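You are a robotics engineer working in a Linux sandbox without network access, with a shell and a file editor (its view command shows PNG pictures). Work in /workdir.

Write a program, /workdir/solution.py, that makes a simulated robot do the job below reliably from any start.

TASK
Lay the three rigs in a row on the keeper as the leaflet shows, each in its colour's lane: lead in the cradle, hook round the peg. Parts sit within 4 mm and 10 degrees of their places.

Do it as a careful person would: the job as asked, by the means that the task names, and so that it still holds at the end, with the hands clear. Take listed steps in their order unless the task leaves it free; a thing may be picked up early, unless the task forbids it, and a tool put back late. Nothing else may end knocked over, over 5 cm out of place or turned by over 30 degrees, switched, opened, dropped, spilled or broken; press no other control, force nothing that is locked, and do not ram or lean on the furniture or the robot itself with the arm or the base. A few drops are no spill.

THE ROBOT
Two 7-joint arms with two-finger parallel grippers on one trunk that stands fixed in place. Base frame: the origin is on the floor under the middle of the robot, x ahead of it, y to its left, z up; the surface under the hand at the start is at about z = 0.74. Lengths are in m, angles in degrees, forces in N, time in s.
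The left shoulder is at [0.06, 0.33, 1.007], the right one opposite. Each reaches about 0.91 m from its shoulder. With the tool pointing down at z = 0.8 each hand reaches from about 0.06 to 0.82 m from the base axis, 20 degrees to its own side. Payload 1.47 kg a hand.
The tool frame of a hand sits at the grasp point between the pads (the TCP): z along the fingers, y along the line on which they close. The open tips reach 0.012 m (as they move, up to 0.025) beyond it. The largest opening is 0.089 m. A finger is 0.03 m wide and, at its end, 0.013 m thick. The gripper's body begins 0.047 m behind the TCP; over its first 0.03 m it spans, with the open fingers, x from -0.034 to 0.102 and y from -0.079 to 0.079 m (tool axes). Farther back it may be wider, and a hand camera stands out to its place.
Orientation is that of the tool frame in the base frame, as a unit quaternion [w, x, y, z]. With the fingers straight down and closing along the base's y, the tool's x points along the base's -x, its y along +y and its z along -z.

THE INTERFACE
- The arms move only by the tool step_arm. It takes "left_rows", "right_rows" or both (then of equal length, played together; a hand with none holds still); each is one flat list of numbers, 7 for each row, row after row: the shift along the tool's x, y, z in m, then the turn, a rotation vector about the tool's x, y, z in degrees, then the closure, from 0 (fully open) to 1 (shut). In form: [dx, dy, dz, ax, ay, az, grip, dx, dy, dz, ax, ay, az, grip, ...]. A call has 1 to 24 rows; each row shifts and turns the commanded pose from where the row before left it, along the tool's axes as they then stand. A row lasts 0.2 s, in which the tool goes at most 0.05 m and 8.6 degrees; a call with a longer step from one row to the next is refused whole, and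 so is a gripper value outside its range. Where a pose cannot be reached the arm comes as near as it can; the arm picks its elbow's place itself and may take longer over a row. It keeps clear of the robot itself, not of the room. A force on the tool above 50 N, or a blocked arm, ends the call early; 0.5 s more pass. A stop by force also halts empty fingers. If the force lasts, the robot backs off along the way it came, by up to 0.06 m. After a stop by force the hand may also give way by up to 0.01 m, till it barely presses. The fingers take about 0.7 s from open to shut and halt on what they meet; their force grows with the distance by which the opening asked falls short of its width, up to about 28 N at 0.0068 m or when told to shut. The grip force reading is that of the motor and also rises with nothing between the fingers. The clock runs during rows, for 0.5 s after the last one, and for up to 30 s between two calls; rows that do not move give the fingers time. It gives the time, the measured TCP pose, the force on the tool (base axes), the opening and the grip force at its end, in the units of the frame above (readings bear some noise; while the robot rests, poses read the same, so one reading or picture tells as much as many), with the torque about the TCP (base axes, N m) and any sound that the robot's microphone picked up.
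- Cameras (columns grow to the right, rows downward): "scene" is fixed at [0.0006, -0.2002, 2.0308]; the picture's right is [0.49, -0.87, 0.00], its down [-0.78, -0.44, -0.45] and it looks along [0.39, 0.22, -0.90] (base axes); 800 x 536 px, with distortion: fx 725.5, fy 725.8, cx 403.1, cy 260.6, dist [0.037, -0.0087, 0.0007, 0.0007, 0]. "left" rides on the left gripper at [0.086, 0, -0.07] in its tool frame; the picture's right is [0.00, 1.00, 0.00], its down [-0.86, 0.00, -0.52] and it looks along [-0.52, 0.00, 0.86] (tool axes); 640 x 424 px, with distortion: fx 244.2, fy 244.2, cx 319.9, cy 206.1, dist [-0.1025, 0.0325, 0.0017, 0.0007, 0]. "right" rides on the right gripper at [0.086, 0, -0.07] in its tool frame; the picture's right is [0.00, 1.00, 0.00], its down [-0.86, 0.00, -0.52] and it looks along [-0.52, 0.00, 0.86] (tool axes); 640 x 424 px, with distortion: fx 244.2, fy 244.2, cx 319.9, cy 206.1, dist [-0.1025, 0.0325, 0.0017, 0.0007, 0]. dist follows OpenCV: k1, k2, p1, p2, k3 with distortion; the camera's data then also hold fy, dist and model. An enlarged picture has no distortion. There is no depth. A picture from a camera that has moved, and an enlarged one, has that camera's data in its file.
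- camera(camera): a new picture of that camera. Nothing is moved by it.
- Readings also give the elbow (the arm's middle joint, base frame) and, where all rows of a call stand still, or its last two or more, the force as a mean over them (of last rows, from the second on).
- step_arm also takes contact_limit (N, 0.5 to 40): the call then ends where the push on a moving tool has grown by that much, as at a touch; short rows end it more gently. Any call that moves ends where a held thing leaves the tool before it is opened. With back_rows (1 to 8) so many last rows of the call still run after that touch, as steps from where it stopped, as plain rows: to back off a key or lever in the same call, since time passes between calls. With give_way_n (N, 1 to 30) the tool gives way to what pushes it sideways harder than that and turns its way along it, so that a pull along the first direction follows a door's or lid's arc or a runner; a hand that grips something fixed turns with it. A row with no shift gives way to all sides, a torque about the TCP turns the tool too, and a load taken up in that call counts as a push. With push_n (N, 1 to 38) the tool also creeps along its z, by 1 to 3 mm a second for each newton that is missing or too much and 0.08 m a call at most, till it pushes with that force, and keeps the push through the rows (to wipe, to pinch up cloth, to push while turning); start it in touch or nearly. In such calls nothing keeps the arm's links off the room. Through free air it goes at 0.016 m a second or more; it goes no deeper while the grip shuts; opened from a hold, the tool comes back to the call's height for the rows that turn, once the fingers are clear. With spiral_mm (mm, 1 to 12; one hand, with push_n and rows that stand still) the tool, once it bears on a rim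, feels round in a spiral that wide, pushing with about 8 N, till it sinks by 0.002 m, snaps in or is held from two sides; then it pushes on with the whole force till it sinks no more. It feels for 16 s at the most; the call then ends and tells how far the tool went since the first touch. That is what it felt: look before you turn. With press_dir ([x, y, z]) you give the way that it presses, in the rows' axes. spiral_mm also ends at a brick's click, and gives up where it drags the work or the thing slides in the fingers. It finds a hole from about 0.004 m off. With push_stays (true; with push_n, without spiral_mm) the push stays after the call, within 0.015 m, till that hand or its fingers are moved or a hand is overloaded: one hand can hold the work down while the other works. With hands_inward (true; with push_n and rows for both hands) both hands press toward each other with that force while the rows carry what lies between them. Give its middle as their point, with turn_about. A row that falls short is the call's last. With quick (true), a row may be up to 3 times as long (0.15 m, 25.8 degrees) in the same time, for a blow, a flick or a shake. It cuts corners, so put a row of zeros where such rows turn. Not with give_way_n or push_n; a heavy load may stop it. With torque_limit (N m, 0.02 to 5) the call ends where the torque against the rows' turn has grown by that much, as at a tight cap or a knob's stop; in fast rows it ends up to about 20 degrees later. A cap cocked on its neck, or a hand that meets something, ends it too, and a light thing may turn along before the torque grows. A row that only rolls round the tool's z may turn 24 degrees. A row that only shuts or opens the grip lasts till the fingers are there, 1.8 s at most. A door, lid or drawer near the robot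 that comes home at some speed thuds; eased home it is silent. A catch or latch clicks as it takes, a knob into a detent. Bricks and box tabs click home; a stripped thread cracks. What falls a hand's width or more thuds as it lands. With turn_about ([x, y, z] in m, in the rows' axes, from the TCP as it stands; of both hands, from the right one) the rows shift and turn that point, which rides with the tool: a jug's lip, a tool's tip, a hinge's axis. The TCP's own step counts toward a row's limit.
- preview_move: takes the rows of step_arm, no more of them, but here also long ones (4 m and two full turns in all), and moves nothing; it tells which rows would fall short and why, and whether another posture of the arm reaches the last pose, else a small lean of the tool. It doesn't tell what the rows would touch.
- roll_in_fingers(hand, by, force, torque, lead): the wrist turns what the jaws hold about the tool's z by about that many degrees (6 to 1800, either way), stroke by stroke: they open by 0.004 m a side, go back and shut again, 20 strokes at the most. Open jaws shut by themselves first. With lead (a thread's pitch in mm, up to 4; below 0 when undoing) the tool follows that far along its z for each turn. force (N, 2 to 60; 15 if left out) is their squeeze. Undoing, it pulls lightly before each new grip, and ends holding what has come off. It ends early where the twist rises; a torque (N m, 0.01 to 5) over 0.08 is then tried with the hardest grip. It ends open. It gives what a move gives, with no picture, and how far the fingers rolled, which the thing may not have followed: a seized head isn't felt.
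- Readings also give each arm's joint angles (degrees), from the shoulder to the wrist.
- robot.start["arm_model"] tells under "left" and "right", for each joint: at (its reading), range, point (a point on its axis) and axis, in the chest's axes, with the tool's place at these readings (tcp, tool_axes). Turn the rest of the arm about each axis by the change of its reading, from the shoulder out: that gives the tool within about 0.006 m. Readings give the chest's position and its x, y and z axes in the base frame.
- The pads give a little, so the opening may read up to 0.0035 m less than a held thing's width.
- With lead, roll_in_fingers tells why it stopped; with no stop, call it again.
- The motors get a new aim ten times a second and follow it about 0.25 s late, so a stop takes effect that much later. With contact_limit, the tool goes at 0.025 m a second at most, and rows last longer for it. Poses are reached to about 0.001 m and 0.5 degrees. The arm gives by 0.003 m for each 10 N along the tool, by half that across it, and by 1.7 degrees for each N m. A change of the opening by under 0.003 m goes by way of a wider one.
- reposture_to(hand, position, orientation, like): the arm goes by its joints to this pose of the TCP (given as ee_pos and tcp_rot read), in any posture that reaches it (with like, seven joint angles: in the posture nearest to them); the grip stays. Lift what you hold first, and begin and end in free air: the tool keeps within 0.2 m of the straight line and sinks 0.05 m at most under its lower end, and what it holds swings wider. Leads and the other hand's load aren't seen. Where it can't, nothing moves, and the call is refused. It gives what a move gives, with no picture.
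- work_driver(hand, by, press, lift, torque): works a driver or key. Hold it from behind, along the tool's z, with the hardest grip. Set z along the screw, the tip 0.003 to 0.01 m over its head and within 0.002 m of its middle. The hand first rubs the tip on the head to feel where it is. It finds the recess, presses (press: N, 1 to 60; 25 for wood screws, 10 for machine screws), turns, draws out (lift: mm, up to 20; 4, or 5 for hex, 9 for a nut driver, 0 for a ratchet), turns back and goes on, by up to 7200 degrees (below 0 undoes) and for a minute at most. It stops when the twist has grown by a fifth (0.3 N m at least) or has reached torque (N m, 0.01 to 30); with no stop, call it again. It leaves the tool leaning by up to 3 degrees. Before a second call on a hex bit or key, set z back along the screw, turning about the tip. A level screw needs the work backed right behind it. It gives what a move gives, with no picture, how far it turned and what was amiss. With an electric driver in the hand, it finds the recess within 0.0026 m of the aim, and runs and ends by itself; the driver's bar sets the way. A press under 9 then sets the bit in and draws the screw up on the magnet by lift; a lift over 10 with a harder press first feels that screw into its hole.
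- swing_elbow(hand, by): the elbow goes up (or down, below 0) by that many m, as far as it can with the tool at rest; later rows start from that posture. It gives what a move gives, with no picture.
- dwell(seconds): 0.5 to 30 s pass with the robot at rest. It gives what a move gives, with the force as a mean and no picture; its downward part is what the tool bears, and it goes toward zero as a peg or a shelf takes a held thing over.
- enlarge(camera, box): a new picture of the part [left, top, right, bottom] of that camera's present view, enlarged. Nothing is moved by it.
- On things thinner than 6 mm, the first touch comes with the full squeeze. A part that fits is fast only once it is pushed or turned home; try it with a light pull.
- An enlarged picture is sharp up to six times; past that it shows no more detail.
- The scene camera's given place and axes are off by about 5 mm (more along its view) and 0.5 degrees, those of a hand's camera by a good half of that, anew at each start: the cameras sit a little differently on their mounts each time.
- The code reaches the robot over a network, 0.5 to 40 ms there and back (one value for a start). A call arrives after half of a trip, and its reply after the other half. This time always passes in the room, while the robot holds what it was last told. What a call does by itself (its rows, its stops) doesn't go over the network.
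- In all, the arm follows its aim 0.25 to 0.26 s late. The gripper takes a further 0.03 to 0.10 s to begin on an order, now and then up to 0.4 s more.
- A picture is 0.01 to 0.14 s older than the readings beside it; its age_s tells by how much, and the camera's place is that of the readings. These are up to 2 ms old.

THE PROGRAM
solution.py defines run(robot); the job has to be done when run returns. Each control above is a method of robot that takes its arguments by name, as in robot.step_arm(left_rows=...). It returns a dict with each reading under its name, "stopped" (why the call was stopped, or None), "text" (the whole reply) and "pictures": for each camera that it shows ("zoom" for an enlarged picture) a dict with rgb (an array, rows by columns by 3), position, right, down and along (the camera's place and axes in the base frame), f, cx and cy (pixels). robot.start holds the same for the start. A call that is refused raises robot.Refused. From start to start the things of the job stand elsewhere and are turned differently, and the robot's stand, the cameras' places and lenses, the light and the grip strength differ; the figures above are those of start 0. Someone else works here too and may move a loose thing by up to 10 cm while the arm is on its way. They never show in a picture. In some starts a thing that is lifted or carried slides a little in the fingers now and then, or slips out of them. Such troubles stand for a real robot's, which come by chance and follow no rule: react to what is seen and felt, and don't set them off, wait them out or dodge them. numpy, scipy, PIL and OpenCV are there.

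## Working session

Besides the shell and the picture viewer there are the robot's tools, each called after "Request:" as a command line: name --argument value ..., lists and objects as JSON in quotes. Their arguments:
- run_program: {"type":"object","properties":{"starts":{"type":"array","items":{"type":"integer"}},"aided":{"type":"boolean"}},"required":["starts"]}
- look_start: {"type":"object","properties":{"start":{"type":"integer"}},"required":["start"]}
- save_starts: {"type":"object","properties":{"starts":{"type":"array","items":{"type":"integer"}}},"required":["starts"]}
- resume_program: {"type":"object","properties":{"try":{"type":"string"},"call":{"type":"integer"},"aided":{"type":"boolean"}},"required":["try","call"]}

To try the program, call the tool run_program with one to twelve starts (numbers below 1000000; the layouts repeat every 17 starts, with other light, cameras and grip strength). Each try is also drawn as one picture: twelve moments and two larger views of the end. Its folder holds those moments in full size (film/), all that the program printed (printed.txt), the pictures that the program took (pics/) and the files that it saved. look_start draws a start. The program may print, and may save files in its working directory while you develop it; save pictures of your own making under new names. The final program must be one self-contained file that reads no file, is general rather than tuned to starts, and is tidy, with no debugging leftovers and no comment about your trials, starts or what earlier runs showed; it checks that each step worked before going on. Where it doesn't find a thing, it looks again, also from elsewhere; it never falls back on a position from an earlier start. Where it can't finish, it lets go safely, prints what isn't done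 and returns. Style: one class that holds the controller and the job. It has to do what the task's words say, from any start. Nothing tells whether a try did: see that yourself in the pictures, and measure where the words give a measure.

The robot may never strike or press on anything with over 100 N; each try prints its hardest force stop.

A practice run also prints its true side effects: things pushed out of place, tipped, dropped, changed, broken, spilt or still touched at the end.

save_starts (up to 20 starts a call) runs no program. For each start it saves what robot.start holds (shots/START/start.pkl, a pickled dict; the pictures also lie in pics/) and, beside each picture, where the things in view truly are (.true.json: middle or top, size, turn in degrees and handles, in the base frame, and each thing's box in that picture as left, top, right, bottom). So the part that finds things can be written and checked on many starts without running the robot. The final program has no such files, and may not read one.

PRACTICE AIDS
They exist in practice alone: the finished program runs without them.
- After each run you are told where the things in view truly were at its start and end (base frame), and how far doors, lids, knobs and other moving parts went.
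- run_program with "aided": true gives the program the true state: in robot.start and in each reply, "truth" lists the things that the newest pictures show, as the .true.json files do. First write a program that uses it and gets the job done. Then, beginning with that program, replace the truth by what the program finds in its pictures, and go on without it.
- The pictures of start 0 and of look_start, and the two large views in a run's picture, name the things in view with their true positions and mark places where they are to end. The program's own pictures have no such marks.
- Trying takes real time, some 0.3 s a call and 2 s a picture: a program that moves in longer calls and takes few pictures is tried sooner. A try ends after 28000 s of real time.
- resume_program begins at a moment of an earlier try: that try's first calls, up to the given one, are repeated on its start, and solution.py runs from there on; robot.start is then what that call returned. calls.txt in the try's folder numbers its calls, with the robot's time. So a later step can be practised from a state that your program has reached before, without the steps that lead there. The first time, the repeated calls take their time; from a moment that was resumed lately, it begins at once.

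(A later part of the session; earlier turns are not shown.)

```bash
cd /workdir; cat dev/p1_vision.py
```

```text
"""Lay three fishing rigs on their keeper: each lead in its cradle, each hook round its peg.

A pose is [x, y, z, yaw, pitch, roll] in metres and degrees. A hook's frame sits in the middle of
its bead with x toward the bend, a lead's in its middle with x toward the eye. A hand's frame sits
between the finger tips with x toward its camera and z up the fingers. The keeper's frame sits on
the middle of the yellow stripe with x toward the blue lane and y toward the pegs.
"""
from itertools import combinations, product
from types import SimpleNamespace

import cv2
import numpy as np
from scipy.ndimage import map_coordinates
from scipy.optimize import least_squares
from scipy.spatial.transform import Rotation

LANES = {"red": -0.055, "yellow": 0.0, "blue": 0.055}
STRIPE = np.array([0.0077, 0.0798])     # half width and half length
PEG = np.array([0.0115, 0.1360])        # from the middle of its stripe
KEEPER_TOP = 0.752
PART_LEVEL = 0.754                      # about where the middle of a lying part is
RESTING_ROLL = 14.0                     # a lying hook leans on its point


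def lathe(profile, sides):
    """Corner points of a body round the x axis, from (x, radius) pairs."""
    turn = np.arange(sides) * 2 * np.pi / sides
    return np.array([[x, r * np.cos(a), r * np.sin(a)] for x, r in profile for a in turn])


def hook_wire(bend=0.032, radius=0.012, point=0.019):
    """Points along the middle of the hook's wire, and its direction at each."""
    arc = np.radians(np.arange(0, 181, 15))
    line = np.array([[x, 0, 0] for x in np.arange(0.017, bend - 0.001, 0.003)]
                    + [[bend + radius * np.sin(a), radius * (np.cos(a) - 1), 0] for a in arc]
                    + [[x, -2 * radius, 0] for x in np.arange(bend - 0.003, point, -0.003)])
    return line, unit(np.gradient(line, axis=0))


def unit(vectors):
    return vectors / np.maximum(np.linalg.norm(vectors, axis=-1, keepdims=True), 1e-12)


BODY = {"hook": lathe([(-0.0116, 0.004), (-0.008, 0.0069), (0.008, 0.0069), (0.0116, 0.004)], 24),
        "lead": lathe([(-0.0198, 0.006), (-0.014, 0.0091), (0.014, 0.0091), (0.0198, 0.006)], 6)}
AREA = {"hook": 290e-6, "lead": 620e-6}  # of the coloured body's outline
WIRE, WIRE_RUN = hook_wire()
QUARTER_TURN = np.array([[0, 1], [-1, 0]])
COMPASS = np.array([[np.cos(a), np.sin(a)] for a in np.arange(32) * np.pi / 16])


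# ---------------------------------------------------------------- geometry

def wrap(angle):
    return (angle + 180.0) % 360.0 - 180.0


def axes(pose):
    return Rotation.from_euler("ZYX", np.asarray(pose)[..., 3:], degrees=True).as_matrix()


def place(pose, points):
    """Points of a pose's frame, in the base frame."""
    return np.asarray(points) @ axes(pose).T + pose[:3]


def local(pose, points):
    """Points of the base frame, in a pose's frame."""
    return (np.asarray(points) - pose[:3]) @ axes(pose)


def pose_of(position, rotation):
    return np.r_[position, Rotation.from_matrix(rotation).as_euler("ZYX", degrees=True)]


def compose(pose, inner):
    return pose_of(place(pose, inner[:3]), axes(pose) @ axes(inner))


def relative(pose, other):
    return pose_of(local(pose, other[:3]), axes(pose).T @ axes(other))


# ---------------------------------------------------------------- pictures

def make_view(picture, mount):
    """An enlarged (distortion-free) picture with its camera and its colour masks."""
    given = Rotation.from_matrix(np.array([picture["right"], picture["down"], picture["along"]]).T)
    view = SimpleNamespace(rgb=picture["rgb"], f=picture["f"], ridges=None,
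                           centre=np.array([picture["cx"], picture["cy"]]),
                           given=(np.array(picture["position"]), given.as_matrix()))
    red, green, blue = cv2.split(np.log(cv2.GaussianBlur(view.rgb, (0, 0), 0.8) + np.float32(8)))
    warm, cool = red - green, green - blue
    view.masks = {"red": (warm > 0.55) & (cool < 0.5),
                  "yellow": (cool > 0.62) & (warm < 0.45) & (warm > -0.2),
                  "blue": (cool < -0.33) & (warm < -0.15),
                  "braid": (warm < -0.35) & (cool > 0.0)}
    view.ignored = {colour: np.zeros(warm.shape, np.uint8) for colour in LANES}
    return remount(view, mount)


def remount(view, mount):
    """Correct a view's camera by the mount's error: a shift and a small turn in camera axes."""
    position, rotation = view.given
    view.position = position + rotation @ mount[:3]
    view.rotation = rotation @ Rotation.from_rotvec(mount[3:]).as_matrix()
    return view


def depth(view, points):
    return np.maximum((np.asarray(points) - view.position) @ view.rotation[:, 2], 1e-3)


def project(view, points):
    sideways = (np.asarray(points) - view.position) @ view.rotation[:, :2]
    return sideways / depth(view, points)[..., None] * view.f + view.centre


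def rays(view, pixels):
    flat = (np.asarray(pixels, float) - view.centre) / view.f
    return unit(flat @ view.rotation[:, :2].T + view.rotation[:, 2])


def on_level(view, pixels, z):
    ray = rays(view, pixels)
    return view.position + ray * (z - view.position[2]) / np.minimum(ray[..., 2:], -1e-3)


def sample(image, pixels, outside=0):
    return map_coordinates(image, [pixels[..., 1], pixels[..., 0]], order=1, cval=outside)


def disc(radius):
    size = 2 * max(1, int(round(radius))) + 1
    return cv2.getStructuringElement(cv2.MORPH_ELLIPSE, (size, size))


def silhouette(view, points):
    mask = np.zeros(view.rgb.shape[:2], np.uint8)
    corners = np.clip(project(view, points), -5000, 5000).round().astype(np.int32)
    return cv2.fillConvexPoly(mask, cv2.convexHull(corners), 1)


def contours(mask):
    found, _ = cv2.findContours(mask.astype(np.uint8), cv2.RETR_EXTERNAL, cv2.CHAIN_APPROX_NONE)
    return [c[:, 0] for c in found if len(c) >= 12]


def off_border(view, pixels, margin=2):
    size = np.array(view.rgb.shape[1::-1])
    return ((pixels >= margin) & (pixels < size - margin)).all(-1)


# ---------------------------------------------------------------- the keeper

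def spot_keeper(view):
    """The keeper's rough pose from any two of its stripes, or None."""
    stripes = {colour: [] for colour in LANES}
    for colour in LANES:
        for contour in contours(cv2.morphologyEx(view.masks[colour].astype(np.uint8), cv2.MORPH_CLOSE, disc(3))):
            flat = on_level(view, contour, KEEPER_TOP)[:, :2].astype(np.float32)
            middle, size, _ = cv2.minAreaRect(flat)
            if abs(max(size) - 2 * STRIPE[1]) < 0.012 and abs(min(size) - 2 * STRIPE[0]) < 0.008:
                stripes[colour].append(np.array(middle))
    for one, other in (("red", "blue"), ("red", "yellow"), ("yellow", "blue")):
        for start, end in product(stripes[one], stripes[other]):
            across = (end - start) / (LANES[other] - LANES[one])
            if abs(np.linalg.norm(across) - 1) < 0.1:
                yaw = np.degrees(np.arctan2(across[1], across[0]))
                return np.r_[start - LANES[one] * across, KEEPER_TOP, yaw, 0, 0]
    return None


def fit_keeper(views, mount, keeper, free):
    """Fit a camera's mount error and the keeper's pose, as far as named in free, to the stripes' edges.

    Returns both, and the median misfit in metres.
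    """
    def outside(view, pixels, pose, lane):
        flat = local(pose, on_level(view, pixels, pose[2]))[:, :2] - [lane, 0]
        return (np.abs(flat) - STRIPE).max(1)

    def misfits(x, edges):
        pose = keeper + np.r_[x[6:10], 0, 0]
        return np.concatenate([outside(remount(view, mount + x[:6]), pixels, pose, lane)
                               - x[10] * depth(view, pose[:3]) / view.f
                               for view, pixels, lane in edges])

    spread = np.r_[[0.003] * 3, [0.006] * 3, [0.02, 0.02, 0.0005, 3.0], 1.0]
    for name, entries in (("mount", [0, 1, 2, 3, 4, 5, 8]), ("keeper", [6, 7, 8, 9])):
        spread[entries] *= 1.0 if name in free else 1e-3
    x, edges = np.zeros(11), []
    for view in views:
        for colour, lane in LANES.items():
            pixels = np.vstack(contours(view.masks[colour]) + [np.zeros((0, 2))])[::4]
            pixels = pixels[off_border(view, pixels)]
            edges.append((view, pixels[np.abs(misfits(x, [(view, pixels, lane)])) < 0.015], lane))
    if sum(len(pixels) for _, pixels, _ in edges) < 150:
        return mount, keeper, np.inf
    for scatter in (0.008, 0.003, 0.001, 0.0005, 0.0003, 0.0003):
        weights = 1 / (1 + (misfits(x, edges) / scatter) ** 2) / 0.0006
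        x = least_squares(lambda x: np.r_[misfits(x, edges) * weights, x / spread], x, x_scale=spread).x
    return mount + x[:6], keeper + np.r_[x[6:10], 0, 0], np.median(np.abs(misfits(x, edges)))


def ignore_keeper(view, keeper):
    """Mark the keeper's stripes and pegs, so that they are not taken for parts."""
    margin = 0.001 + 0.006 * depth(view, keeper[:3])
    corners = np.array([[x, y, 0] for x in (-1, 1) for y in (-1, 1)]) * np.r_[STRIPE + margin, 0]
    peg = np.array([np.r_[PEG + (0.010 + margin) * way, z] for way in COMPASS for z in (0.005, 0.015)])
    for colour, lane in LANES.items():
        for points in (corners, peg):
            points = place(keeper, points + [lane, 0, 0])
            if depth(view, points).min() > 0.02:
                view.ignored[colour] |= silhouette(view, points)


# ---------------------------------------------------------------- the parts

def body_mask(view, colour, scale):
    """A colour's pixels off the keeper's markings, with the gaps under braid and wire closed."""
    mask = (view.masks[colour] & (view.ignored[colour] == 0)).astype(np.uint8)
    mask = cv2.morphologyEx(mask, cv2.MORPH_OPEN, disc(0.0006 * scale))
    return cv2.morphologyEx(mask, cv2.MORPH_CLOSE, disc(0.0018 * scale))


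def blobs(view, colour, near):
    """Compact patches of a colour, each with its ray, place and true area if it lies flat."""
    found = []
    for contour in contours(body_mask(view, colour, view.f / depth(view, near))):
        middle, size, angle = cv2.minAreaRect(contour)
        if max(size) < 4 * min(size) and off_border(view, contour).all():
            ray, spot = rays(view, middle), on_level(view, middle, PART_LEVEL)
            area = cv2.contourArea(contour) + len(contour) / 2
            area *= (depth(view, spot) / view.f) ** 2 * (ray @ view.rotation[:, 2])
            found.append(SimpleNamespace(origin=view.position, ray=ray, spot=spot, area=area))
    return found


def triangulate(sightings):
    """The point nearest to the blobs' rays, and how far the worst ray passes from it."""
    across = [np.eye(3) - np.outer(s.ray, s.ray) for s in sightings]
    point = np.linalg.lstsq(sum(across), sum(a @ s.origin for a, s in zip(across, sightings)),
                            rcond=None)[0]
    return point, max(np.linalg.norm(a @ (point - s.origin)) for a, s in zip(across, sightings))


def extents(view, colour, region, scale):
    """How far a colour reaches within a region in each compass direction, in pixels.

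    Also tells for each direction whether that end is in plain view.
    """
    pixels = np.vstack(contours(body_mask(view, colour, scale) & region) + [np.zeros((0, 2), int)])
    if len(pixels) == 0:
        return np.full(len(COMPASS), -1e6), np.zeros(len(COMPASS), bool)
    ends = pixels[(pixels @ COMPASS.T).argmax(0)]
    unknown = cv2.dilate(view.ignored[colour] | (1 - region), disc(3))
    plain = off_border(view, ends) & (unknown[ends[:, 1], ends[:, 0]] == 0)
    return (ends * COMPASS).sum(1) + 0.5, plain


def extent_misfit(view, seen, points, scale):
    """Seen less modelled extents in metres; a hidden end only counts where it sticks out."""
    reach, plain = seen
    misfit = (reach - (project(view, points) @ COMPASS.T).max(-2)) / scale
    return np.where(plain, misfit, np.maximum(misfit, 0))


RIDGE_SCALE = 2500.0    # pixels per metre in the ridge maps
RIDGE_TURNS = 12


def ridge_maps(view, middle):
    """For each direction, how much each spot round a hook looks like the middle of a bare wire."""
    zoom = RIDGE_SCALE * depth(view, middle) / view.f
    size = int(0.14 * RIDGE_SCALE)
    shift = size / 2 - project(view, middle) * zoom
    smooth = cv2.GaussianBlur(np.log(view.rgb + np.float32(20)), (0, 0), max(0.7, 0.6 / zoom))
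    coloured = np.any(list(view.masks.values()), axis=0).astype(np.float32)
    image, coloured = (cv2.warpAffine(source, np.c_[zoom * np.eye(2), shift], (size, size),
                                      borderMode=cv2.BORDER_REPLICATE) for source in (smooth, coloured))
    bare = 1 - cv2.dilate(coloured, disc(2))
    gx, gy = (cv2.Sobel(image, cv2.CV_32F, dx, 1 - dx, scale=1 / 8) * bare[..., None] for dx in (1, 0))
    xx, xy, yy = (gx * gx).sum(2), (gx * gy).sum(2), (gy * gy).sum(2)
    grid = np.mgrid[-5:6, -5:6].astype(np.float32)
    maps = []
    for angle in np.arange(RIDGE_TURNS) * np.pi / RIDGE_TURNS:
        c, s = np.float32(np.cos(angle)), np.float32(np.sin(angle))
        crosswise = np.maximum(xx * s * s - 2 * xy * c * s + yy * c * c, 0)
        edge = np.maximum(np.sqrt(crosswise) - np.sqrt(np.maximum(xx + yy - crosswise, 0)), 0)
        edge /= edge + 0.05
        along, across = grid[1] * c + grid[0] * s, grid[0] * c - grid[1] * s
        kernel = np.exp(-0.5 * ((along / 4) ** 2 + (across / 0.9) ** 2)).round(3)
        edge = cv2.filter2D(edge, -1, kernel / kernel.sum())
        bands = [cv2.warpAffine(edge, np.float32([[1, 0, -s * offset], [0, 1, c * offset]]), edge.shape[::-1])
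                 for offset in (2.3, -2.3, 7, -7)]
        maps.append(np.minimum(bands[0], bands[1]) - (bands[2] + bands[3]) / 4)
    return SimpleNamespace(maps=np.array(maps) * (1 - coloured), zoom=zoom, shift=shift, middle=middle)


def ridge_strength(view, middle, pixels, runs):
    """The ridge maps at these pixels, for wire running in these picture directions."""
    if view.ridges is None or np.linalg.norm(view.ridges.middle - middle) > 0.012:
        view.ridges = ridge_maps(view, middle)
    turn = np.round(np.arctan2(runs[..., 1], runs[..., 0]) / np.pi * RIDGE_TURNS) % RIDGE_TURNS
    at = pixels * view.ridges.zoom + view.ridges.shift
    turn = np.broadcast_to(turn, at.shape[:-1])
    return map_coordinates(view.ridges.maps, [turn, at[..., 1], at[..., 0]], order=1)


def trace_wire(view, pose, scale, span):
    """Where the wire is seen beside its modelled points: pixels, normals and weights."""
    pixels = project(view, place(pose, WIRE))
    runs = unit(project(view, place(pose, WIRE + 0.001 * WIRE_RUN)) - pixels)
    normals = runs @ QUARTER_TURN
    offsets = np.linspace(-span, span, 41) * scale
    across = pixels[:, None] + offsets[:, None] * normals[:, None]
    profile = ridge_strength(view, pose[:3], across, runs[:, None])
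    peak = profile.max(1)
    top = np.maximum(profile - 0.7 * peak[:, None], 0) + 1e-9
    pixels = pixels + (top @ offsets / top.sum(1))[:, None] * normals
    return pixels, normals, np.clip(peak / 0.2, 0, 1)


def search_turn(views, colour, kind, middle):
    """The best of many orientations for a part with this middle."""
    poses = np.array([[*middle, yaw, pitch, 0] for yaw in range(0, 360, 4)
                      for pitch in range(-32, 33, 8)], float)
    cost = 0.1 * (poses[:, 4] / 30) ** 2
    for view in views:
        scale = view.f / depth(view, middle)
        around = np.linalg.norm(BODY[kind], axis=1).max() + 0.004
        ball = middle + around * COMPASS @ view.rotation[:, :2].T
        seen = extents(view, colour, silhouette(view, ball), scale)
        misfit = extent_misfit(view, seen, BODY[kind] @ axes(poses).transpose(0, 2, 1) + middle, scale)
        shift = misfit @ COMPASS * 2 / len(COMPASS)
        cost += np.abs(misfit - shift @ COMPASS.T).mean(1) / 0.002
    if kind == "lead":
        return poses[cost.argmin()]
    likely, rolls = np.argsort(cost)[:300], np.arange(-165, 181, 15)
    poses, cost = np.repeat(poses[likely], len(rolls), 0), np.repeat(cost[likely], len(rolls))
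    poses[:, 5] = np.tile(rolls, len(likely))
    turned = axes(poses).transpose(0, 2, 1)
    for view in views:
        scale = view.f / depth(view, middle)
        pixels = project(view, WIRE @ turned + middle)
        runs = project(view, (WIRE + 0.001 * WIRE_RUN) @ turned + middle) - pixels
        # Wire that is foreshortened, or that hides the other leg, is worth less.
        apart = np.abs(((pixels[:, -1] - pixels[:, 0]) @ QUARTER_TURN * unit(runs[:, 0])).sum(1)) / scale
        worth = np.linalg.norm(runs, axis=2) / (0.001 * scale) * np.clip(0.4 + apart / 0.015, 0, 1)[:, None]
        cost -= (worth * (np.minimum(ridge_strength(view, middle, pixels, runs), 0.2) - 0.03)).mean(1) / 0.05
    return poses[cost.argmin()]


def search_wire(view, colour, near):
    """The likeliest pose of a hook lying flat round a place, also with its bead on a like colour."""
    steps = np.arange(-0.036, 0.0361, 0.0012)
    shifts = np.array([[x, y, 0] for x in steps for y in steps])
    coloured = sample(view.masks[colour].astype(np.float32), project(view, near + shifts)) > 0.5
    shifts = np.vstack([shifts[coloured], np.zeros(3)])
    best, most = None, -np.inf
    for yaw, roll in product(range(0, 360, 5), (RESTING_ROLL, 180 - RESTING_ROLL)):
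        pose = np.r_[near, yaw, 0, roll]
        wire = place(pose, WIRE)
        runs = project(view, place(pose, WIRE + 0.001 * WIRE_RUN)) - project(view, wire)
        scores = np.minimum(ridge_strength(view, near, project(view, wire + shifts[:, None]), runs), 0.2).mean(1)
        if scores.max() > most:
            best, most = pose + np.r_[shifts[scores.argmax()], 0, 0, 0], scores.max()
    return best


def fit_part(views, colour, kind, pose, spread=(0.01, 0.01, 0.003, 30, 15, 30)):
    """Refine a part's pose, which is known to about spread, on its outline and its wire.

    Returns the pose with the outline's misfit in metres and the share of wire that was seen.
    """
    prior = pose
    scales = [view.f / depth(view, pose[:3]) for view in views]

    def misfits(pose):
        body, wire = place(pose, BODY[kind]), place(pose, WIRE)
        return (np.concatenate([extent_misfit(view, seen, body, scale)
                                for view, seen, scale in zip(views, outlines, scales)]),
                np.array([((project(view, wire) - pixels) * normals).sum(1) * weights / scale
                          for view, (pixels, normals, weights), scale in zip(views, traces, scales)]))

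    def residuals(pose):
        outline, wire = misfits(pose)
        return np.r_[outline / 0.0005, wire.ravel() / 0.0004, (pose - prior) / spread]

    for span in (0.005, 0.003, 0.002):
        outlines = [extents(view, colour, cv2.dilate(silhouette(view, place(pose, BODY[kind])),
                                                     disc(span * scale)), scale)
                    for view, scale in zip(views, scales)]
        traces = [trace_wire(view, pose, scale, span) for view, scale in zip(views, scales)
                  if kind == "hook"]
        pose = least_squares(residuals, pose, loss="soft_l1", x_scale=[0.001] * 3 + [2] * 3).x
    outline, wire = misfits(pose)
    plain = np.concatenate([seen[1] for seen in outlines])
    shares = [np.mean(weights * (np.abs(off) < 0.001)) for (_, _, weights), off in zip(traces, wire)]
    unseen = 0.0 if min(shares, default=0) > 0.7 else np.inf
    return SimpleNamespace(pose=pose, wire=min(shares, default=1.0),
                           misfit=np.abs(outline[plain]).mean() if plain.mean() > 0.25 else unseen)


def eye_likeness(view, pose):
    """How much the front of this lead pose shows a metal eye with the braid at it."""
    scale = view.f / depth(view, pose[:3])
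    grey = cv2.GaussianBlur(np.log(view.rgb.mean(2, dtype=np.float32) + 20), (0, 0), 0.0002 * scale)
    edges = np.hypot(*np.gradient(grey)) * 0.001 * scale
    coloured = np.any([view.masks[colour] for colour in LANES], axis=0).astype(np.uint8)
    edges *= cv2.dilate(coloured, disc(0.0007 * scale)) == 0
    patch = np.concatenate([COMPASS * r for r in np.linspace(0.15, 1, 8)])
    eye = project(view, place(pose, [0.0232, 0, 0]))
    metal = sample(np.minimum(edges, 0.6), eye + patch * 0.0025 * scale).mean()
    braid = sample(view.masks["braid"].astype(np.float32), eye + patch * 0.007 * scale).mean()
    return metal + min(braid, 0.05)


def find_part(views, colour, kind, near):
    """A part's pose from close views with no knowledge of how it is turned, or None."""
    sightings = []
    for view in views:
        def oddness(blob):
            return abs(np.log(blob.area / AREA[kind])) + np.linalg.norm((blob.spot - near)[:2]) / 0.06
        blob = min(blobs(view, colour, near), key=oddness, default=None)
        if blob is None or oddness(blob) > 1.6:
            return None
        sightings.append(blob)
    middle = triangulate(sightings)[0] if len(views) > 1 else \
        on_level(views[0], project(views[0], sightings[0].spot), near[2])
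    pose = search_turn(views, colour, kind, middle)
    fit = fit_part(views, colour, kind, pose)
    if kind == "lead":
        other_way = compose(fit.pose, np.array([0, 0, 0, 180.0, 0, 0]))
        fit.eye = sum(eye_likeness(view, fit.pose) - eye_likeness(view, other_way) for view in views)
        if fit.eye < 0:
            fit.pose, fit.eye = other_way, -fit.eye
    return fit


def measure_part(views, colour, kind, expected):
    """The best fit of a part round an expected pose, or None, and whether it can be trusted."""
    def tries():
        if kind == "hook":
            yield fit_part(views, colour, kind, expected)
        yield find_part(views, colour, kind, expected[:3])
        if kind == "hook":
            # A hook that creeps between the views fits the last one only.
            pose = search_wire(views[-1], colour, expected[:3])
            yield fit_part(views, colour, kind, pose)
            for fit in (fit_part(views[-1:], colour, kind, pose, (0.01, 0.01, 0.001, 30, 5, 10)),
                        find_part(views[-1:], colour, kind, expected[:3])):
                yield fit if fit is not None and abs(fit.pose[2] - expected[2]) < 0.005 else None

    def worth(fit):
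        return fit.wire + (fit.misfit < 0.0007 and abs(fit.pose[4]) < 35)

    fits = []
    for fit in filter(None, tries()):
        fits.append(fit)
        if worth(fit) > 1.85:
            break
    best = max(fits, key=worth, default=None)
    return best, best is not None and worth(best) > 1.55


def match_parts(views, colour, known):
    """Add rough poses of a rig's missing parts, from patches at table height in two overviews."""
    seen = [blobs(view, colour, on_level(view, np.array(view.rgb.shape[1::-1]) / 2, PART_LEVEL))
            for view in views]
    patches = []
    for i, j in combinations(range(len(views)), 2):
        for pair in product(seen[i], seen[j]):
            point, miss = triangulate(pair)
            small, large = sorted(blob.area for blob in pair)
            if (miss < 0.004 and -0.02 < point[2] - PART_LEVEL < 0.028 and pair[0].ray @ pair[1].ray < 0.99
                    and small > AREA["hook"] / 2 and large < 2 * min(small, AREA["lead"])
                    and all(np.linalg.norm(point - patch.point) > 0.012 for patch in patches)
                    and all(np.linalg.norm(point - pose[:3]) > 0.02 for pose in known.values())):
                patches.append(SimpleNamespace(point=point, area=large, views=[views[i], views[j]]))
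    found, best = dict(known), 0.3
    for patch in [] if "hook" in known else patches:
        fit = find_part(patch.views, colour, "hook", patch.point) if patch.area < 1.6 * AREA["hook"] else None
        if fit is not None and fit.wire > best:
            found["hook"], best = fit.pose, fit.wire
    others = [p for p in patches if "hook" not in found or np.linalg.norm(p.point - found["hook"][:3]) > 0.012]
    if others and "lead" not in known:
        patch = min(others, key=lambda patch: abs(np.log(patch.area / AREA["lead"])))
        fit = find_part(patch.views, colour, "lead", patch.point)
        found["lead"] = np.r_[patch.point, 0, 0, 0] if fit is None else fit.pose
    return found


def clutter_map(views, keeper):
    """A function that tells how many edges lie round a line between two points of the keeper's frame."""
    step, half = 0.002, 0.7
    xs = np.arange(-half, half, step)
    grid = place(keeper, np.stack([*np.meshgrid(xs, xs, indexing="ij"), np.zeros((len(xs),) * 2)], -1))
    maps = []
    for view in views:
        image = cv2.GaussianBlur(np.log(view.rgb + np.float32(20)), (0, 0), 0.8)
        edges = np.linalg.norm(np.gradient(image, axis=(0, 1)), axis=(0, 3)) > 0.06
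        edges = edges + 3.0 * np.any([view.masks[colour] for colour in LANES], axis=0)
        maps.append(sample(edges, project(view, grid), outside=1))
    spread = cv2.GaussianBlur(np.min(maps, axis=0), (0, 0), 0.022 / step)

    def clutter(ends):
        at = ((np.linspace(*ends, 5) + half) / step).astype(int)
        return spread[at[:, 0], at[:, 1]] @ [4, 1, 1, 1, 2]

    return clutter
```

```bash
cd /workdir; sed -n 290,395p dev/p2_job.py; cat dev/p3_debug.py dev/p4_red.py dev/mk.sh dev/lg.sh dev/v.py dev/ed.py
```

```text
            if start is not None:
                _, keeper, misfit = fit_keeper([view], self.mount["right"], np.r_[start[:2], self.keeper[2],
                                                                                 start[3:]], ("keeper",))
                if misfit < 0.0006:
                    moved = relative(self.keeper, keeper)
                    if np.linalg.norm(moved[:2]) + 0.0025 * abs(moved[3]) > 0.0015:
                        self.keeper = keeper
                    return True
        return False

    def survey(self, colour):
        """Search for the parts of a rig whose place is not known, first round the one that is."""
        self.use("right")
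        self.views = []
        spots = place(self.keeper, [[x, y, 0] for y in (0.41, 0.10, 0.55, 0.26, -0.04) for x in (-0.06, 0.06)])
        for known in self.at[colour].values():
            spots = spots[np.argsort(np.linalg.norm(spots - known[:3], axis=1))[:6]]
        for spot in spots:
            self.views.append(self.look_down("right", spot, 0.25, (0, 0.02, 0.46)))
            found = match_parts(self.views, colour, self.at[colour])
            if len(found) == 2:
                break
        self.at[colour] = found
        # On its own stripe a hook shows only by its wire.
        for y in (0.055, 0, -0.055):
            if "hook" not in found and "lead" in self.seated[colour]:
                found["hook"] = compose(self.keeper, np.array([LANES[colour], y, RADIUS["hook"], 90, 0, 0]))
                self.examine("right", colour, "hook")

    def grip_yaw(self, pose):
        """The hand's yaw for a part: with the camera at its front, if there is room for it."""
        return pose[3] if self.camera_is_clear(pose) else pose[3] + 180

    def examine(self, hand, colour, kind):
        """Measure a lying part from close by and stay above it; None if it is not there."""
        pose = self.at[colour].pop(kind)
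        for _ in range(2):
            yaw, views = self.grip_yaw(pose), []
            for aside in (0.045 if np.sin(np.radians(yaw)) > 0 else -0.045, 0):
                self.approach(hand, compose(np.r_[pose[:3], yaw, 0, 0], np.array([-0.025, aside, 0.06, 0, 0, 0])))
                views.append(self.look(hand, place(pose, BEND / 3 * (kind == "hook")), 0.065))
            fit, sure = measure_part(views, colour, kind, pose)
            if sure:
                self.at[colour][kind] = fit.pose
                return fit.pose
            if fit is None or fit.wire < 0.4:
                break
            pose = np.r_[fit.pose[:2], pose[2], fit.pose[3:]]
        return None

    def in_hand(self, hand, colour, kind, held):
        """Where the held part now sits in the hand's frame."""
        pose = compose(self.pose(hand), held)
        view = self.look(hand, place(pose, BEND / 2 * (kind == "hook")), 0.036)
        for loose in (1, 3):
            fit = fit_part([view], colour, kind, pose, np.array([0.003, 0.003, 0.001, 5, 5, 8]) * loose)
            if fit.misfit < 0.0008 and fit.wire > 0.45:
                return relative(self.pose(hand), fit.pose)
            pose = fit.pose
        return held

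    # ------------------------------------------------------------ handling

    def feel(self, hand):
        """Press a little on what a finger stands on; returns its offset along the hand's y."""
        pose = self.pose(hand)
        self.follow(hand, [pose - 0.0025 * UP])
        self.wait(hand, 3)
        force, torque = (np.array(self.state[hand + key]) @ axes(pose) for key in ("_contact_force", "_ft_torque"))
        self.follow(hand, [pose])
        return (torque[0] - TIP * force[1]) / max(force[2], 3.0)

    def pick(self, hand, kind, pose, bite):
        """Pinch a part with the tips bite below its axis, or as deep as they get.

        After a miss it opens less and grips elsewhere along the part, to get past its neighbours.
        Returns the part's pose in the hand, or None, and the side on which a finger met something.
        """
        gap, shift = ((0.014, 0), (0.008, -0.005), (0.008, 0.005))[self.misses % 3]
        yaw = self.grip_yaw(pose)
        along = np.sign(np.cos(np.radians(yaw - pose[3])))
        roll = 7 if kind == "hook" else np.clip(pose[5], -10, 10)
        grip = np.r_[place(pose, [shift, 0, 0]), yaw, along * np.clip(pose[4], -12, 12) / 2, along * roll]
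        grip = compose(self.leaned(hand, grip)[0], -bite * UP)
        self.closure[hand] = 1 - (DIAMETER[kind] + gap) / FULL_OPENING
        self.turn_to(hand, yaw)
        reached, side = -np.inf, 0
        if self.glide(hand, compose(grip, 0.02 * UP), speed=0.12):
            reached = bite - self.lower(hand, grip)
        if reached > -0.006:
            if reached < bite / 2:
                side = np.sign(self.feel(hand))
            if reached < bite - 0.001:
                self.follow(hand, [self.pose(hand) + 0.0006 * UP])
            self.set_opening(hand, 0)
            self.wait(hand)
        if not self.holds(hand, kind):
            self.misses += 1
            self.release(hand, kind)
            return None, 0
        self.misses = 0
        held = relative(self.pose(hand), pose)
        return np.r_[held[0], 0, held[2], 0 if along > 0 else 180, held[4:]], side

    def release(self, hand, kind):
        self.set_opening(hand, DIAMETER[kind] + 0.007)


# ================= development only =================
import functools, pickle, time as _time, traceback
np.set_printoptions(precision=4, suppress=True, linewidth=200)
CAP = 900
_log = open("log.txt", "w"); _job = None; _depth = [0]; _truth = {}; _n = [0]
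def _p(*a): print(f"{_job.state['clock']:6.1f}", " " * _depth[0], *a, file=_log, flush=True)
def _f(x):
    if isinstance(x, np.ndarray) and x.shape == (6,): return "[%.4f %.4f %.4f %.1f %.1f %.1f]" % tuple(x)
    if isinstance(x, SimpleNamespace) and hasattr(x, "misfit"): return f"{_f(x.pose)} m{x.misfit*1000:.2f} w{x.wire:.2f}" + (f" e{x.eye:.2f}" if hasattr(x, "eye") else "")
    if isinstance(x, tuple): return " ".join(_f(y) for y in x)
    if isinstance(x, (str, float, int, bool, type(None))): return str(x)
    if isinstance(x, np.ndarray) and x.size == 2: return str(x)
    return "."
def _tr(colour, kind):
    t = _truth.get(colour + (" beaded hook" if kind == "hook" else " lead weight"))
    if not t: return ""
    a = np.radians(t["yaw"]); c = np.array(t["centre"])
    if kind == "hook": c = c + 0.0122 * np.array([np.cos(a), np.sin(a), 0]) - 0.0092 * np.array([-np.sin(a), np.cos(a), 0]) * np.cos(np.radians(t["tilt"]))
    return f"TRUE {c.round(4)} {wrap(t['yaw'] + 180):.0f} t{t['tilt']}"
def _wrap(name):
    fn = getattr(RigJob, name)
    def w(self, *a, **k):
        _p(name, *[_f(x) for x in a]); _depth[0] += 1
        try: r = fn(self, *a, **k)
        finally: _depth[0] -= 1
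        _p(" ->", _f(r) if name != "survey" else {k: _f(v) for k, v in self.at[a[0]].items()}); return r
    setattr(RigJob, name, w)
for _m in "feel calibrate survey examine in_hand pick put_down hoist land fetch seat_hook set_in check shift roll_over abandon follow_keeper".split():
    if hasattr(RigJob, _m): _wrap(_m)
_look = RigJob.look
def _look2(self, hand, point, half):
    if self.state['clock'] > CAP: raise TimeoutError
    v = _look(self, hand, point, half); _n[0] += 1; v.n = _n[0]
    t = _rep[0].get("truth") or []; t = t["things"] if isinstance(t, dict) else t
    _truth.update({x["name"]: x for x in t})
    pickle.dump((_rep[0]["pictures"]["zoom"], self.mount.get(hand), self.keeper, t, self.pose(hand)), open(f"v{v.n:03d}.pkl", "wb"))
    return v
RigJob.look = _look2
_fit = fit_part
def fit_part(views, colour, kind, pose, *a):
    r = _fit(views, colour, kind, pose, *a)
    if depth(views[0], pose[:3]) < 0.3:
        _p("fit", [v.n for v in views], colour, kind, _f(r), _tr(colour, kind))
        for v in views:
            im = v.rgb[..., ::-1].copy()
            cv2.polylines(im, [cv2.convexHull(np.clip(project(v, place(r.pose, BODY[kind])), -5000, 5000).round().astype(np.int32))], True, (255, 0, 255), 1)
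            for u in np.clip(project(v, place(r.pose, WIRE)), -5000, 5000) if kind == "hook" else []: cv2.circle(im, tuple(int(x) for x in u.round()), 2, (0, 255, 0), -1)
            cv2.imwrite(f"v{v.n:03d}.jpg", im)
    return r
_fk = fit_keeper
def fit_keeper(views, *a):
    r = _fk(views, *a); _p("keeper", views[-1].n, _f(r[1]), (r[0][:3] * 1000).round(1), np.degrees(r[0][3:]).round(2), f"{r[2]*1000:.2f}", _truth.get("rig keeper", {}).get("centre")); return r
for _m in ("follow", "travel"):
    def _mk(fn, name):
        def w(self, hand, path, *a, **k):
            r = fn(self, hand, path, *a, **k); end = np.atleast_2d(path)[-1]; d = self.pose(hand) - end
            q = self.state[hand + "_joint angles"]
            if self.state["stopped"] or (name == "follow" and np.linalg.norm(d[:3]) > 0.003) or abs(q[2]) > 50 or (hand == "right" and self.crowding(hand, [self.pose(hand)], q[2]) > 0.062):
                _p(name, hand, str(self.state["stopped"]).split(": ")[-1][:22], _f(self.pose(hand)), "off", (d[:3] * 1000).round(1), "F", self.state[hand + "_contact_force"], "w", self.state[hand + "_width"], "J3", q[2], "cr %.3f" % self.crowding(hand, [self.pose(hand)], q[2]))
            return r
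        return w
    setattr(RigJob, _m, _mk(getattr(RigJob, _m), _m))
_rep = [None]
class _Spy:
    def __init__(s, r): s._r = r
    def __getattr__(s, n): return getattr(s._r, n)
    def enlarge(s, **k): _rep[0] = s._r.enlarge(**k); return _rep[0]
def run(robot):
    global _job
    _job = RigJob(_Spy(robot))
    try: TEST(_job) if "TEST" in globals() else _job.run()
    except Exception: _p(traceback.format_exc()); print("EXCEPTION")
    print("t", _job.state["clock"], "pics", _n[0], {c: sorted(s) for c, s in _job.seated.items()})
CAP = 330
def TEST(j):
    j.approach("left", REST["left"]); j.find_keeper()
    j.lay("red"); j.lay("yellow")
#!/bin/sh
cd /workdir; cat dev/p1_vision.py dev/p2_job.py $* > solution.py; python3 -m py_compile solution.py
#!/bin/sh
# usage: lg.sh run start from to
awk -v a=${3:-0} -v b=${4:-99999} '$1+0>=a && $1+0<=b' /workdir/runs/$1_start$2/log.txt | grep -v -E '^ *[0-9.]+ +(feel|examine|in_hand|put_down|survey|calibrate|follow_keeper|land|hoist) |-> (True|None)$|^ *[0-9.]+ +-> \[[^]]*\]$' | sed -E 's/ +/ /g; s/0\.([0-9]{3,4})/.\1/g; s/the force on the tool/touch/; s/follow right/fol/; s/^ *([0-9]+)\.[0-9] /\1 /; s/pick right (hook|lead) .*/pick \1/' | cut -c1-${W:-150}
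import sys,os,pickle,cv2; sys.path.insert(0,'/workdir/dev')
from mont import mont
import glob
ims=[]
for a in sys.argv[1:]:
    if '_' in a or '/' in a: d=a if '/' in a else glob.glob('/workdir/runs/'+a.replace('_','_start'))[0]; tag=a; continue
    f=f'{d}/v{int(a):03d}'
    im=cv2.imread(f+'.jpg') if os.path.exists(f+'.jpg') else pickle.load(open(f+'.pkl','rb'))[0]['rgb'][...,::-1].copy()
    cv2.putText(im,f'{tag} {a}',(6,24),0,0.8,(0,255,255),2); ims.append(im)
cols=2 if len(ims)<=4 else 3 if len(ims)<=6 else 4
w={2:640,3:520,4:440}[cols]
mont(ims,'/tmp/m.png',cols,(w,w*424//640),1.25)
import re
class Ed:
    def __init__(s,f='/workdir/dev/p2_job.py'): s.f=f; s.s=open(f).read()
    def sub(s,name,new):
        m=re.search(r'    def '+name+r'\(self.*?(?=\n    def |\n    # -----|\n\ndef )',s.s,re.S) or re.search(r'^def '+name+r'\(.*?(?=\n\n\n|\Z)',s.s,re.S|re.M)
        assert m,name
        s.s=s.s[:m.start()]+new.strip('\n')+('\n' if m.group().startswith('    ') else '')+s.s[m.end():]; s.save()
    def rep(s,a,b):
        assert s.s.count(a)==1,(s.s.count(a),a); s.s=s.s.replace(a,b); s.save()
    def save(s): open(s.f,'w').write(s.s)
```

```bash
cd /workdir; grep -n "def \|^[A-Z]" dev/p2_hookfirst.py | sed -n 1,200p; awk '/def seat\(/,0' dev/p2_hookfirst.py
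```

```text
5:FLIP = np.diag([1.0, -1.0, -1.0])       # between a hand's frame and its tool frame
6:TIP = 0.025                             # finger tips beyond the TCP
7:CAMERA = np.array([0.086, 0, TIP + 0.07])  # in the hand's frame
8:FULL_OPENING = 0.089
9:ROW_TIME, MAX_ROWS = 0.2, 24
10:UP = np.array([0, 0, 1.0, 0, 0, 0])
11:SIDE = {"left": -1, "right": 1}
12:REST = {"left": np.array([0.30, 0.52, 1.055, 0, 0, 0]), "right": np.array([0.42, -0.25, 1.05, 60, 0, 0])}
13:LONGEST_STRETCH = 0.638                 # from shoulder to wrist
14:ELBOW_HOUSING = 0.10                    # from the elbow joint, along its axis
15:ELBOW_ROOM = 0.05                       # how far outside the right shoulder that housing should stay
17:OTHER = {"hook": "lead", "lead": "hook"}
18:DIAMETER = {"hook": 0.014, "lead": 0.018}
19:RADIUS = {"hook": 0.007, "lead": 0.008}                 # height of a lying part's axis
20:WIDTH = {"hook": (0.010, 0.017), "lead": (0.013, 0.022)}  # openings that mean it is held
21:EYE = {"hook": np.array([-0.020, 0, 0]), "lead": np.array([0.025, 0, 0])}
22:HANG = {"hook": 0.252, "lead": 0.273}   # how far the rest of the rig hangs below the held part
23:TETHER = 0.200                          # greatest distance between the eyes that leaves the braid slack
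24:SEAT = {"hook": np.array([0, 0.104, 0.007, 90, 0, 0]), "lead": np.array([0, -0.1205, 0.008, 90, 0, 0])}
25:POST_TOP = {"hook": 0.010, "lead": 0.012}
26:BEND = np.array([0.032, -0.012, 0])     # middle of the hook's bend
27:RESTING_ROLL = 14.0                     # a lying hook leans on its point
28:MOST_STEPS = 24                         # for one rig
34:    def __init__(self, robot):
48:    def pose(self, hand):
54:    def shoulder(self, hand):
57:    def wrist(self, hand, pose):
61:    def heading(self, hand, pose):
65:    def stretch(self, hand, pose):
69:    def unwound(self, hand, pose, limit=166):
74:    def leaned(self, hand, pose):
84:    def posture(self, hand, pose, swivel):
91:        def moved(marks, free, joints):
103:    def swivel(self, hand):
106:    def swivel_for(self, hand, poses):
108:        def drawback(swivel):
116:    def travel(self, hand, target, swivel):
128:    def turn_to(self, hand, yaw):
134:    def glide(self, hand, target, speed=0.2, ease=2, pivot=(0, 0, 0), **options):
153:    def follow(self, hand, path, **options):
164:    def wait(self, hand, rows=2):
167:    def set_opening(self, hand, opening):
171:    def rise(self, hand, height, **options):
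175:    def approach(self, hand, target):
192:    def lower(self, hand, target, speed=0.012):
197:    def holds(self, hand, kind):
201:    def use(self, hand):
211:    def look(self, hand, point, half):
229:    def look_down(self, hand, point, half, offset, yaw=90, pitch=-15):
237:    def find_keeper(self):
245:    def calibrate(self, hand):
259:    def survey(self, colour):
272:    def grip_yaw(self, hand, kind, pose, facing):
277:        def drawback(yaw):
282:    def examine(self, hand, colour, kind, facing=False):
300:    def in_hand(self, hand, colour, kind, held):
313:    def feel(self, hand):
322:    def pick(self, hand, kind, pose, facing, bite, roll, attempt):
351:    def release(self, hand, kind):
357:    def nudge(self, hand, kind, held, side):
368:    def roll_over(self, hand, pose):
382:    def put_down(self, hand, kind, held, spot):
401:    def carry(self, hand, colour, kind, held, landing, bow, spot):
424:        def hand_pose(point, yaw):
427:        def go(legs, yaw):
445:    def abandon(self, hand, kind):
455:    def seat_of(self, colour, kind):
458:    def stage_of(self, colour, kind, flipped):
468:    def hand_for(self, pose):
473:    def free_layout(self, hand, colour):
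492:    def fetch(self, colour, kind, attempt):
514:    def seat(self, colour, kind, attempt):
530:        def hand_pose():
553:    def check(self, colour, kind):
571:    def lay(self, colour):
594:    def work(self):
604:    def run(self):
620:def run(robot):
    def seat(self, colour, kind, attempt):
        """Take a part that lies near its lane and set it into its place."""
        self.use("right")
        pose = self.examine("right", colour, kind, facing=True)
        if pose is None:
            return False
        if kind == "hook" and abs(wrap(pose[5])) > 60:
            self.at[colour][kind] = self.roll_over("right", pose)
            return False
        seat = self.seat_of(colour, kind)
        bite, roll = (0.002, 7) if kind == "hook" else (0.003, 0)
        held, _ = self.pick("right", kind, pose, True, bite, roll, attempt)
        if held is None:
            return False
        del self.at[colour][kind]

        def hand_pose():
            """With the tips on the posts; a hook's bend dips over the peg."""
            hand = np.r_[seat[:3], seat[3] - held[3], 0, 0]
            point, goal = np.zeros(3), seat[:3]
            if kind == "hook":
                hand[4:] = np.clip(6 - held[4], -5, 12), np.clip(2 - held[5], -8, 8)
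                point, goal = BEND, place(seat, BEND)
            hand[:2] += (goal - place(compose(hand, held), point))[:2]
            hand[2] = self.keeper[2] + POST_TOP[kind]
            return hand

        self.rise("right", 0.03, speed=0.06)
        self.turn_to("right", seat[3])
        self.glide("right", hand_pose() + 0.025 * UP, speed=0.1)
        self.glide("right", hand_pose() + 0.014 * UP, speed=0.05)
        if self.holds("right", kind):
            held = self.in_hand("right", colour, kind, held)
            self.glide("right", hand_pose() + 0.014 * UP, speed=0.05)
            self.lower("right", hand_pose() - 0.001 * UP, speed=0.008)
        laid = self.holds("right", kind)
        self.release("right", kind)
        return laid and self.check(colour, kind)

    def check(self, colour, kind):
        """Measure whether a part sits in its place."""
        seat = self.seat_of(colour, kind)
        self.seated[colour].discard(kind)
        views = []
        for aside in (-0.03, 0.03):
            self.approach("right", compose(seat, np.array([-0.03 * (kind == "hook"), aside, 0.06, 0, 0, 0])))
            views.append(self.look("right", place(seat, BEND / 2 * (kind == "hook")), 0.045))
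        fit = find_part(views, colour, kind, seat[:3])
        if fit is None:
            self.at[colour].pop(kind, None)
            return False
        self.at[colour][kind] = fit.pose
        off = relative(seat, fit.pose)
        if np.linalg.norm(off[:3]) < 0.0035 and np.linalg.norm(off[3:6 if kind == "hook" else 5]) < 8:
            self.seated[colour].add(kind)
        return kind in self.seated[colour]

    def lay(self, colour):
        """Take the next step that a rig needs, until its lead and then its hook are seated."""
        cradle = place(self.seat_of(colour, "lead"), EYE["lead"])
        failures = 0
        for _ in range(MOST_STEPS):
            if len(self.seated[colour]) == 2:
                break
            if len(self.at[colour]) < 2:
                self.survey(colour)
            at = self.at[colour]
            due = "hook" if "lead" in self.seated[colour] else "lead"
            ready = len(at) == 2 and np.linalg.norm(place(at["hook"], EYE["hook"]) - cradle) < TETHER
            if ready and failures < (4 if due == "hook" else 2):
                worked = self.seat(colour, due, failures)
            elif at:
                handle = "hook" if failures % 7 < 4 else "lead"
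                worked = self.fetch(colour, handle if handle in at else OTHER[handle], failures)
            elif failures > 2:
                break
            else:
                worked = False
            failures = 0 if worked else failures + 1

    def work(self):
        self.approach("left", REST["left"])
        self.find_keeper()
        self.calibrate("right")
        for _ in range(3):
            for colour in LANES:
                self.lay(colour)
            if all([self.check(colour, kind) for colour in LANES for kind in ("lead", "hook")]):
                break

    def run(self):
        try:
            self.work()
        except (RuntimeError, self.robot.Refused) as error:
            print(f"Stopped: {error}")
        for hand, kind in product(SIDE, BODY):
            if self.holds(hand, kind):
                self.abandon(hand, kind)
        for hand in SIDE:
            self.approach(hand, REST[hand])
        for colour in LANES:
            for kind in ("lead", "hook"):
                if kind not in self.seated[colour]:
                    print(f"Not done: the {colour} {kind} is not in its place.")


def run(robot):
    RigJob(robot).run()
```

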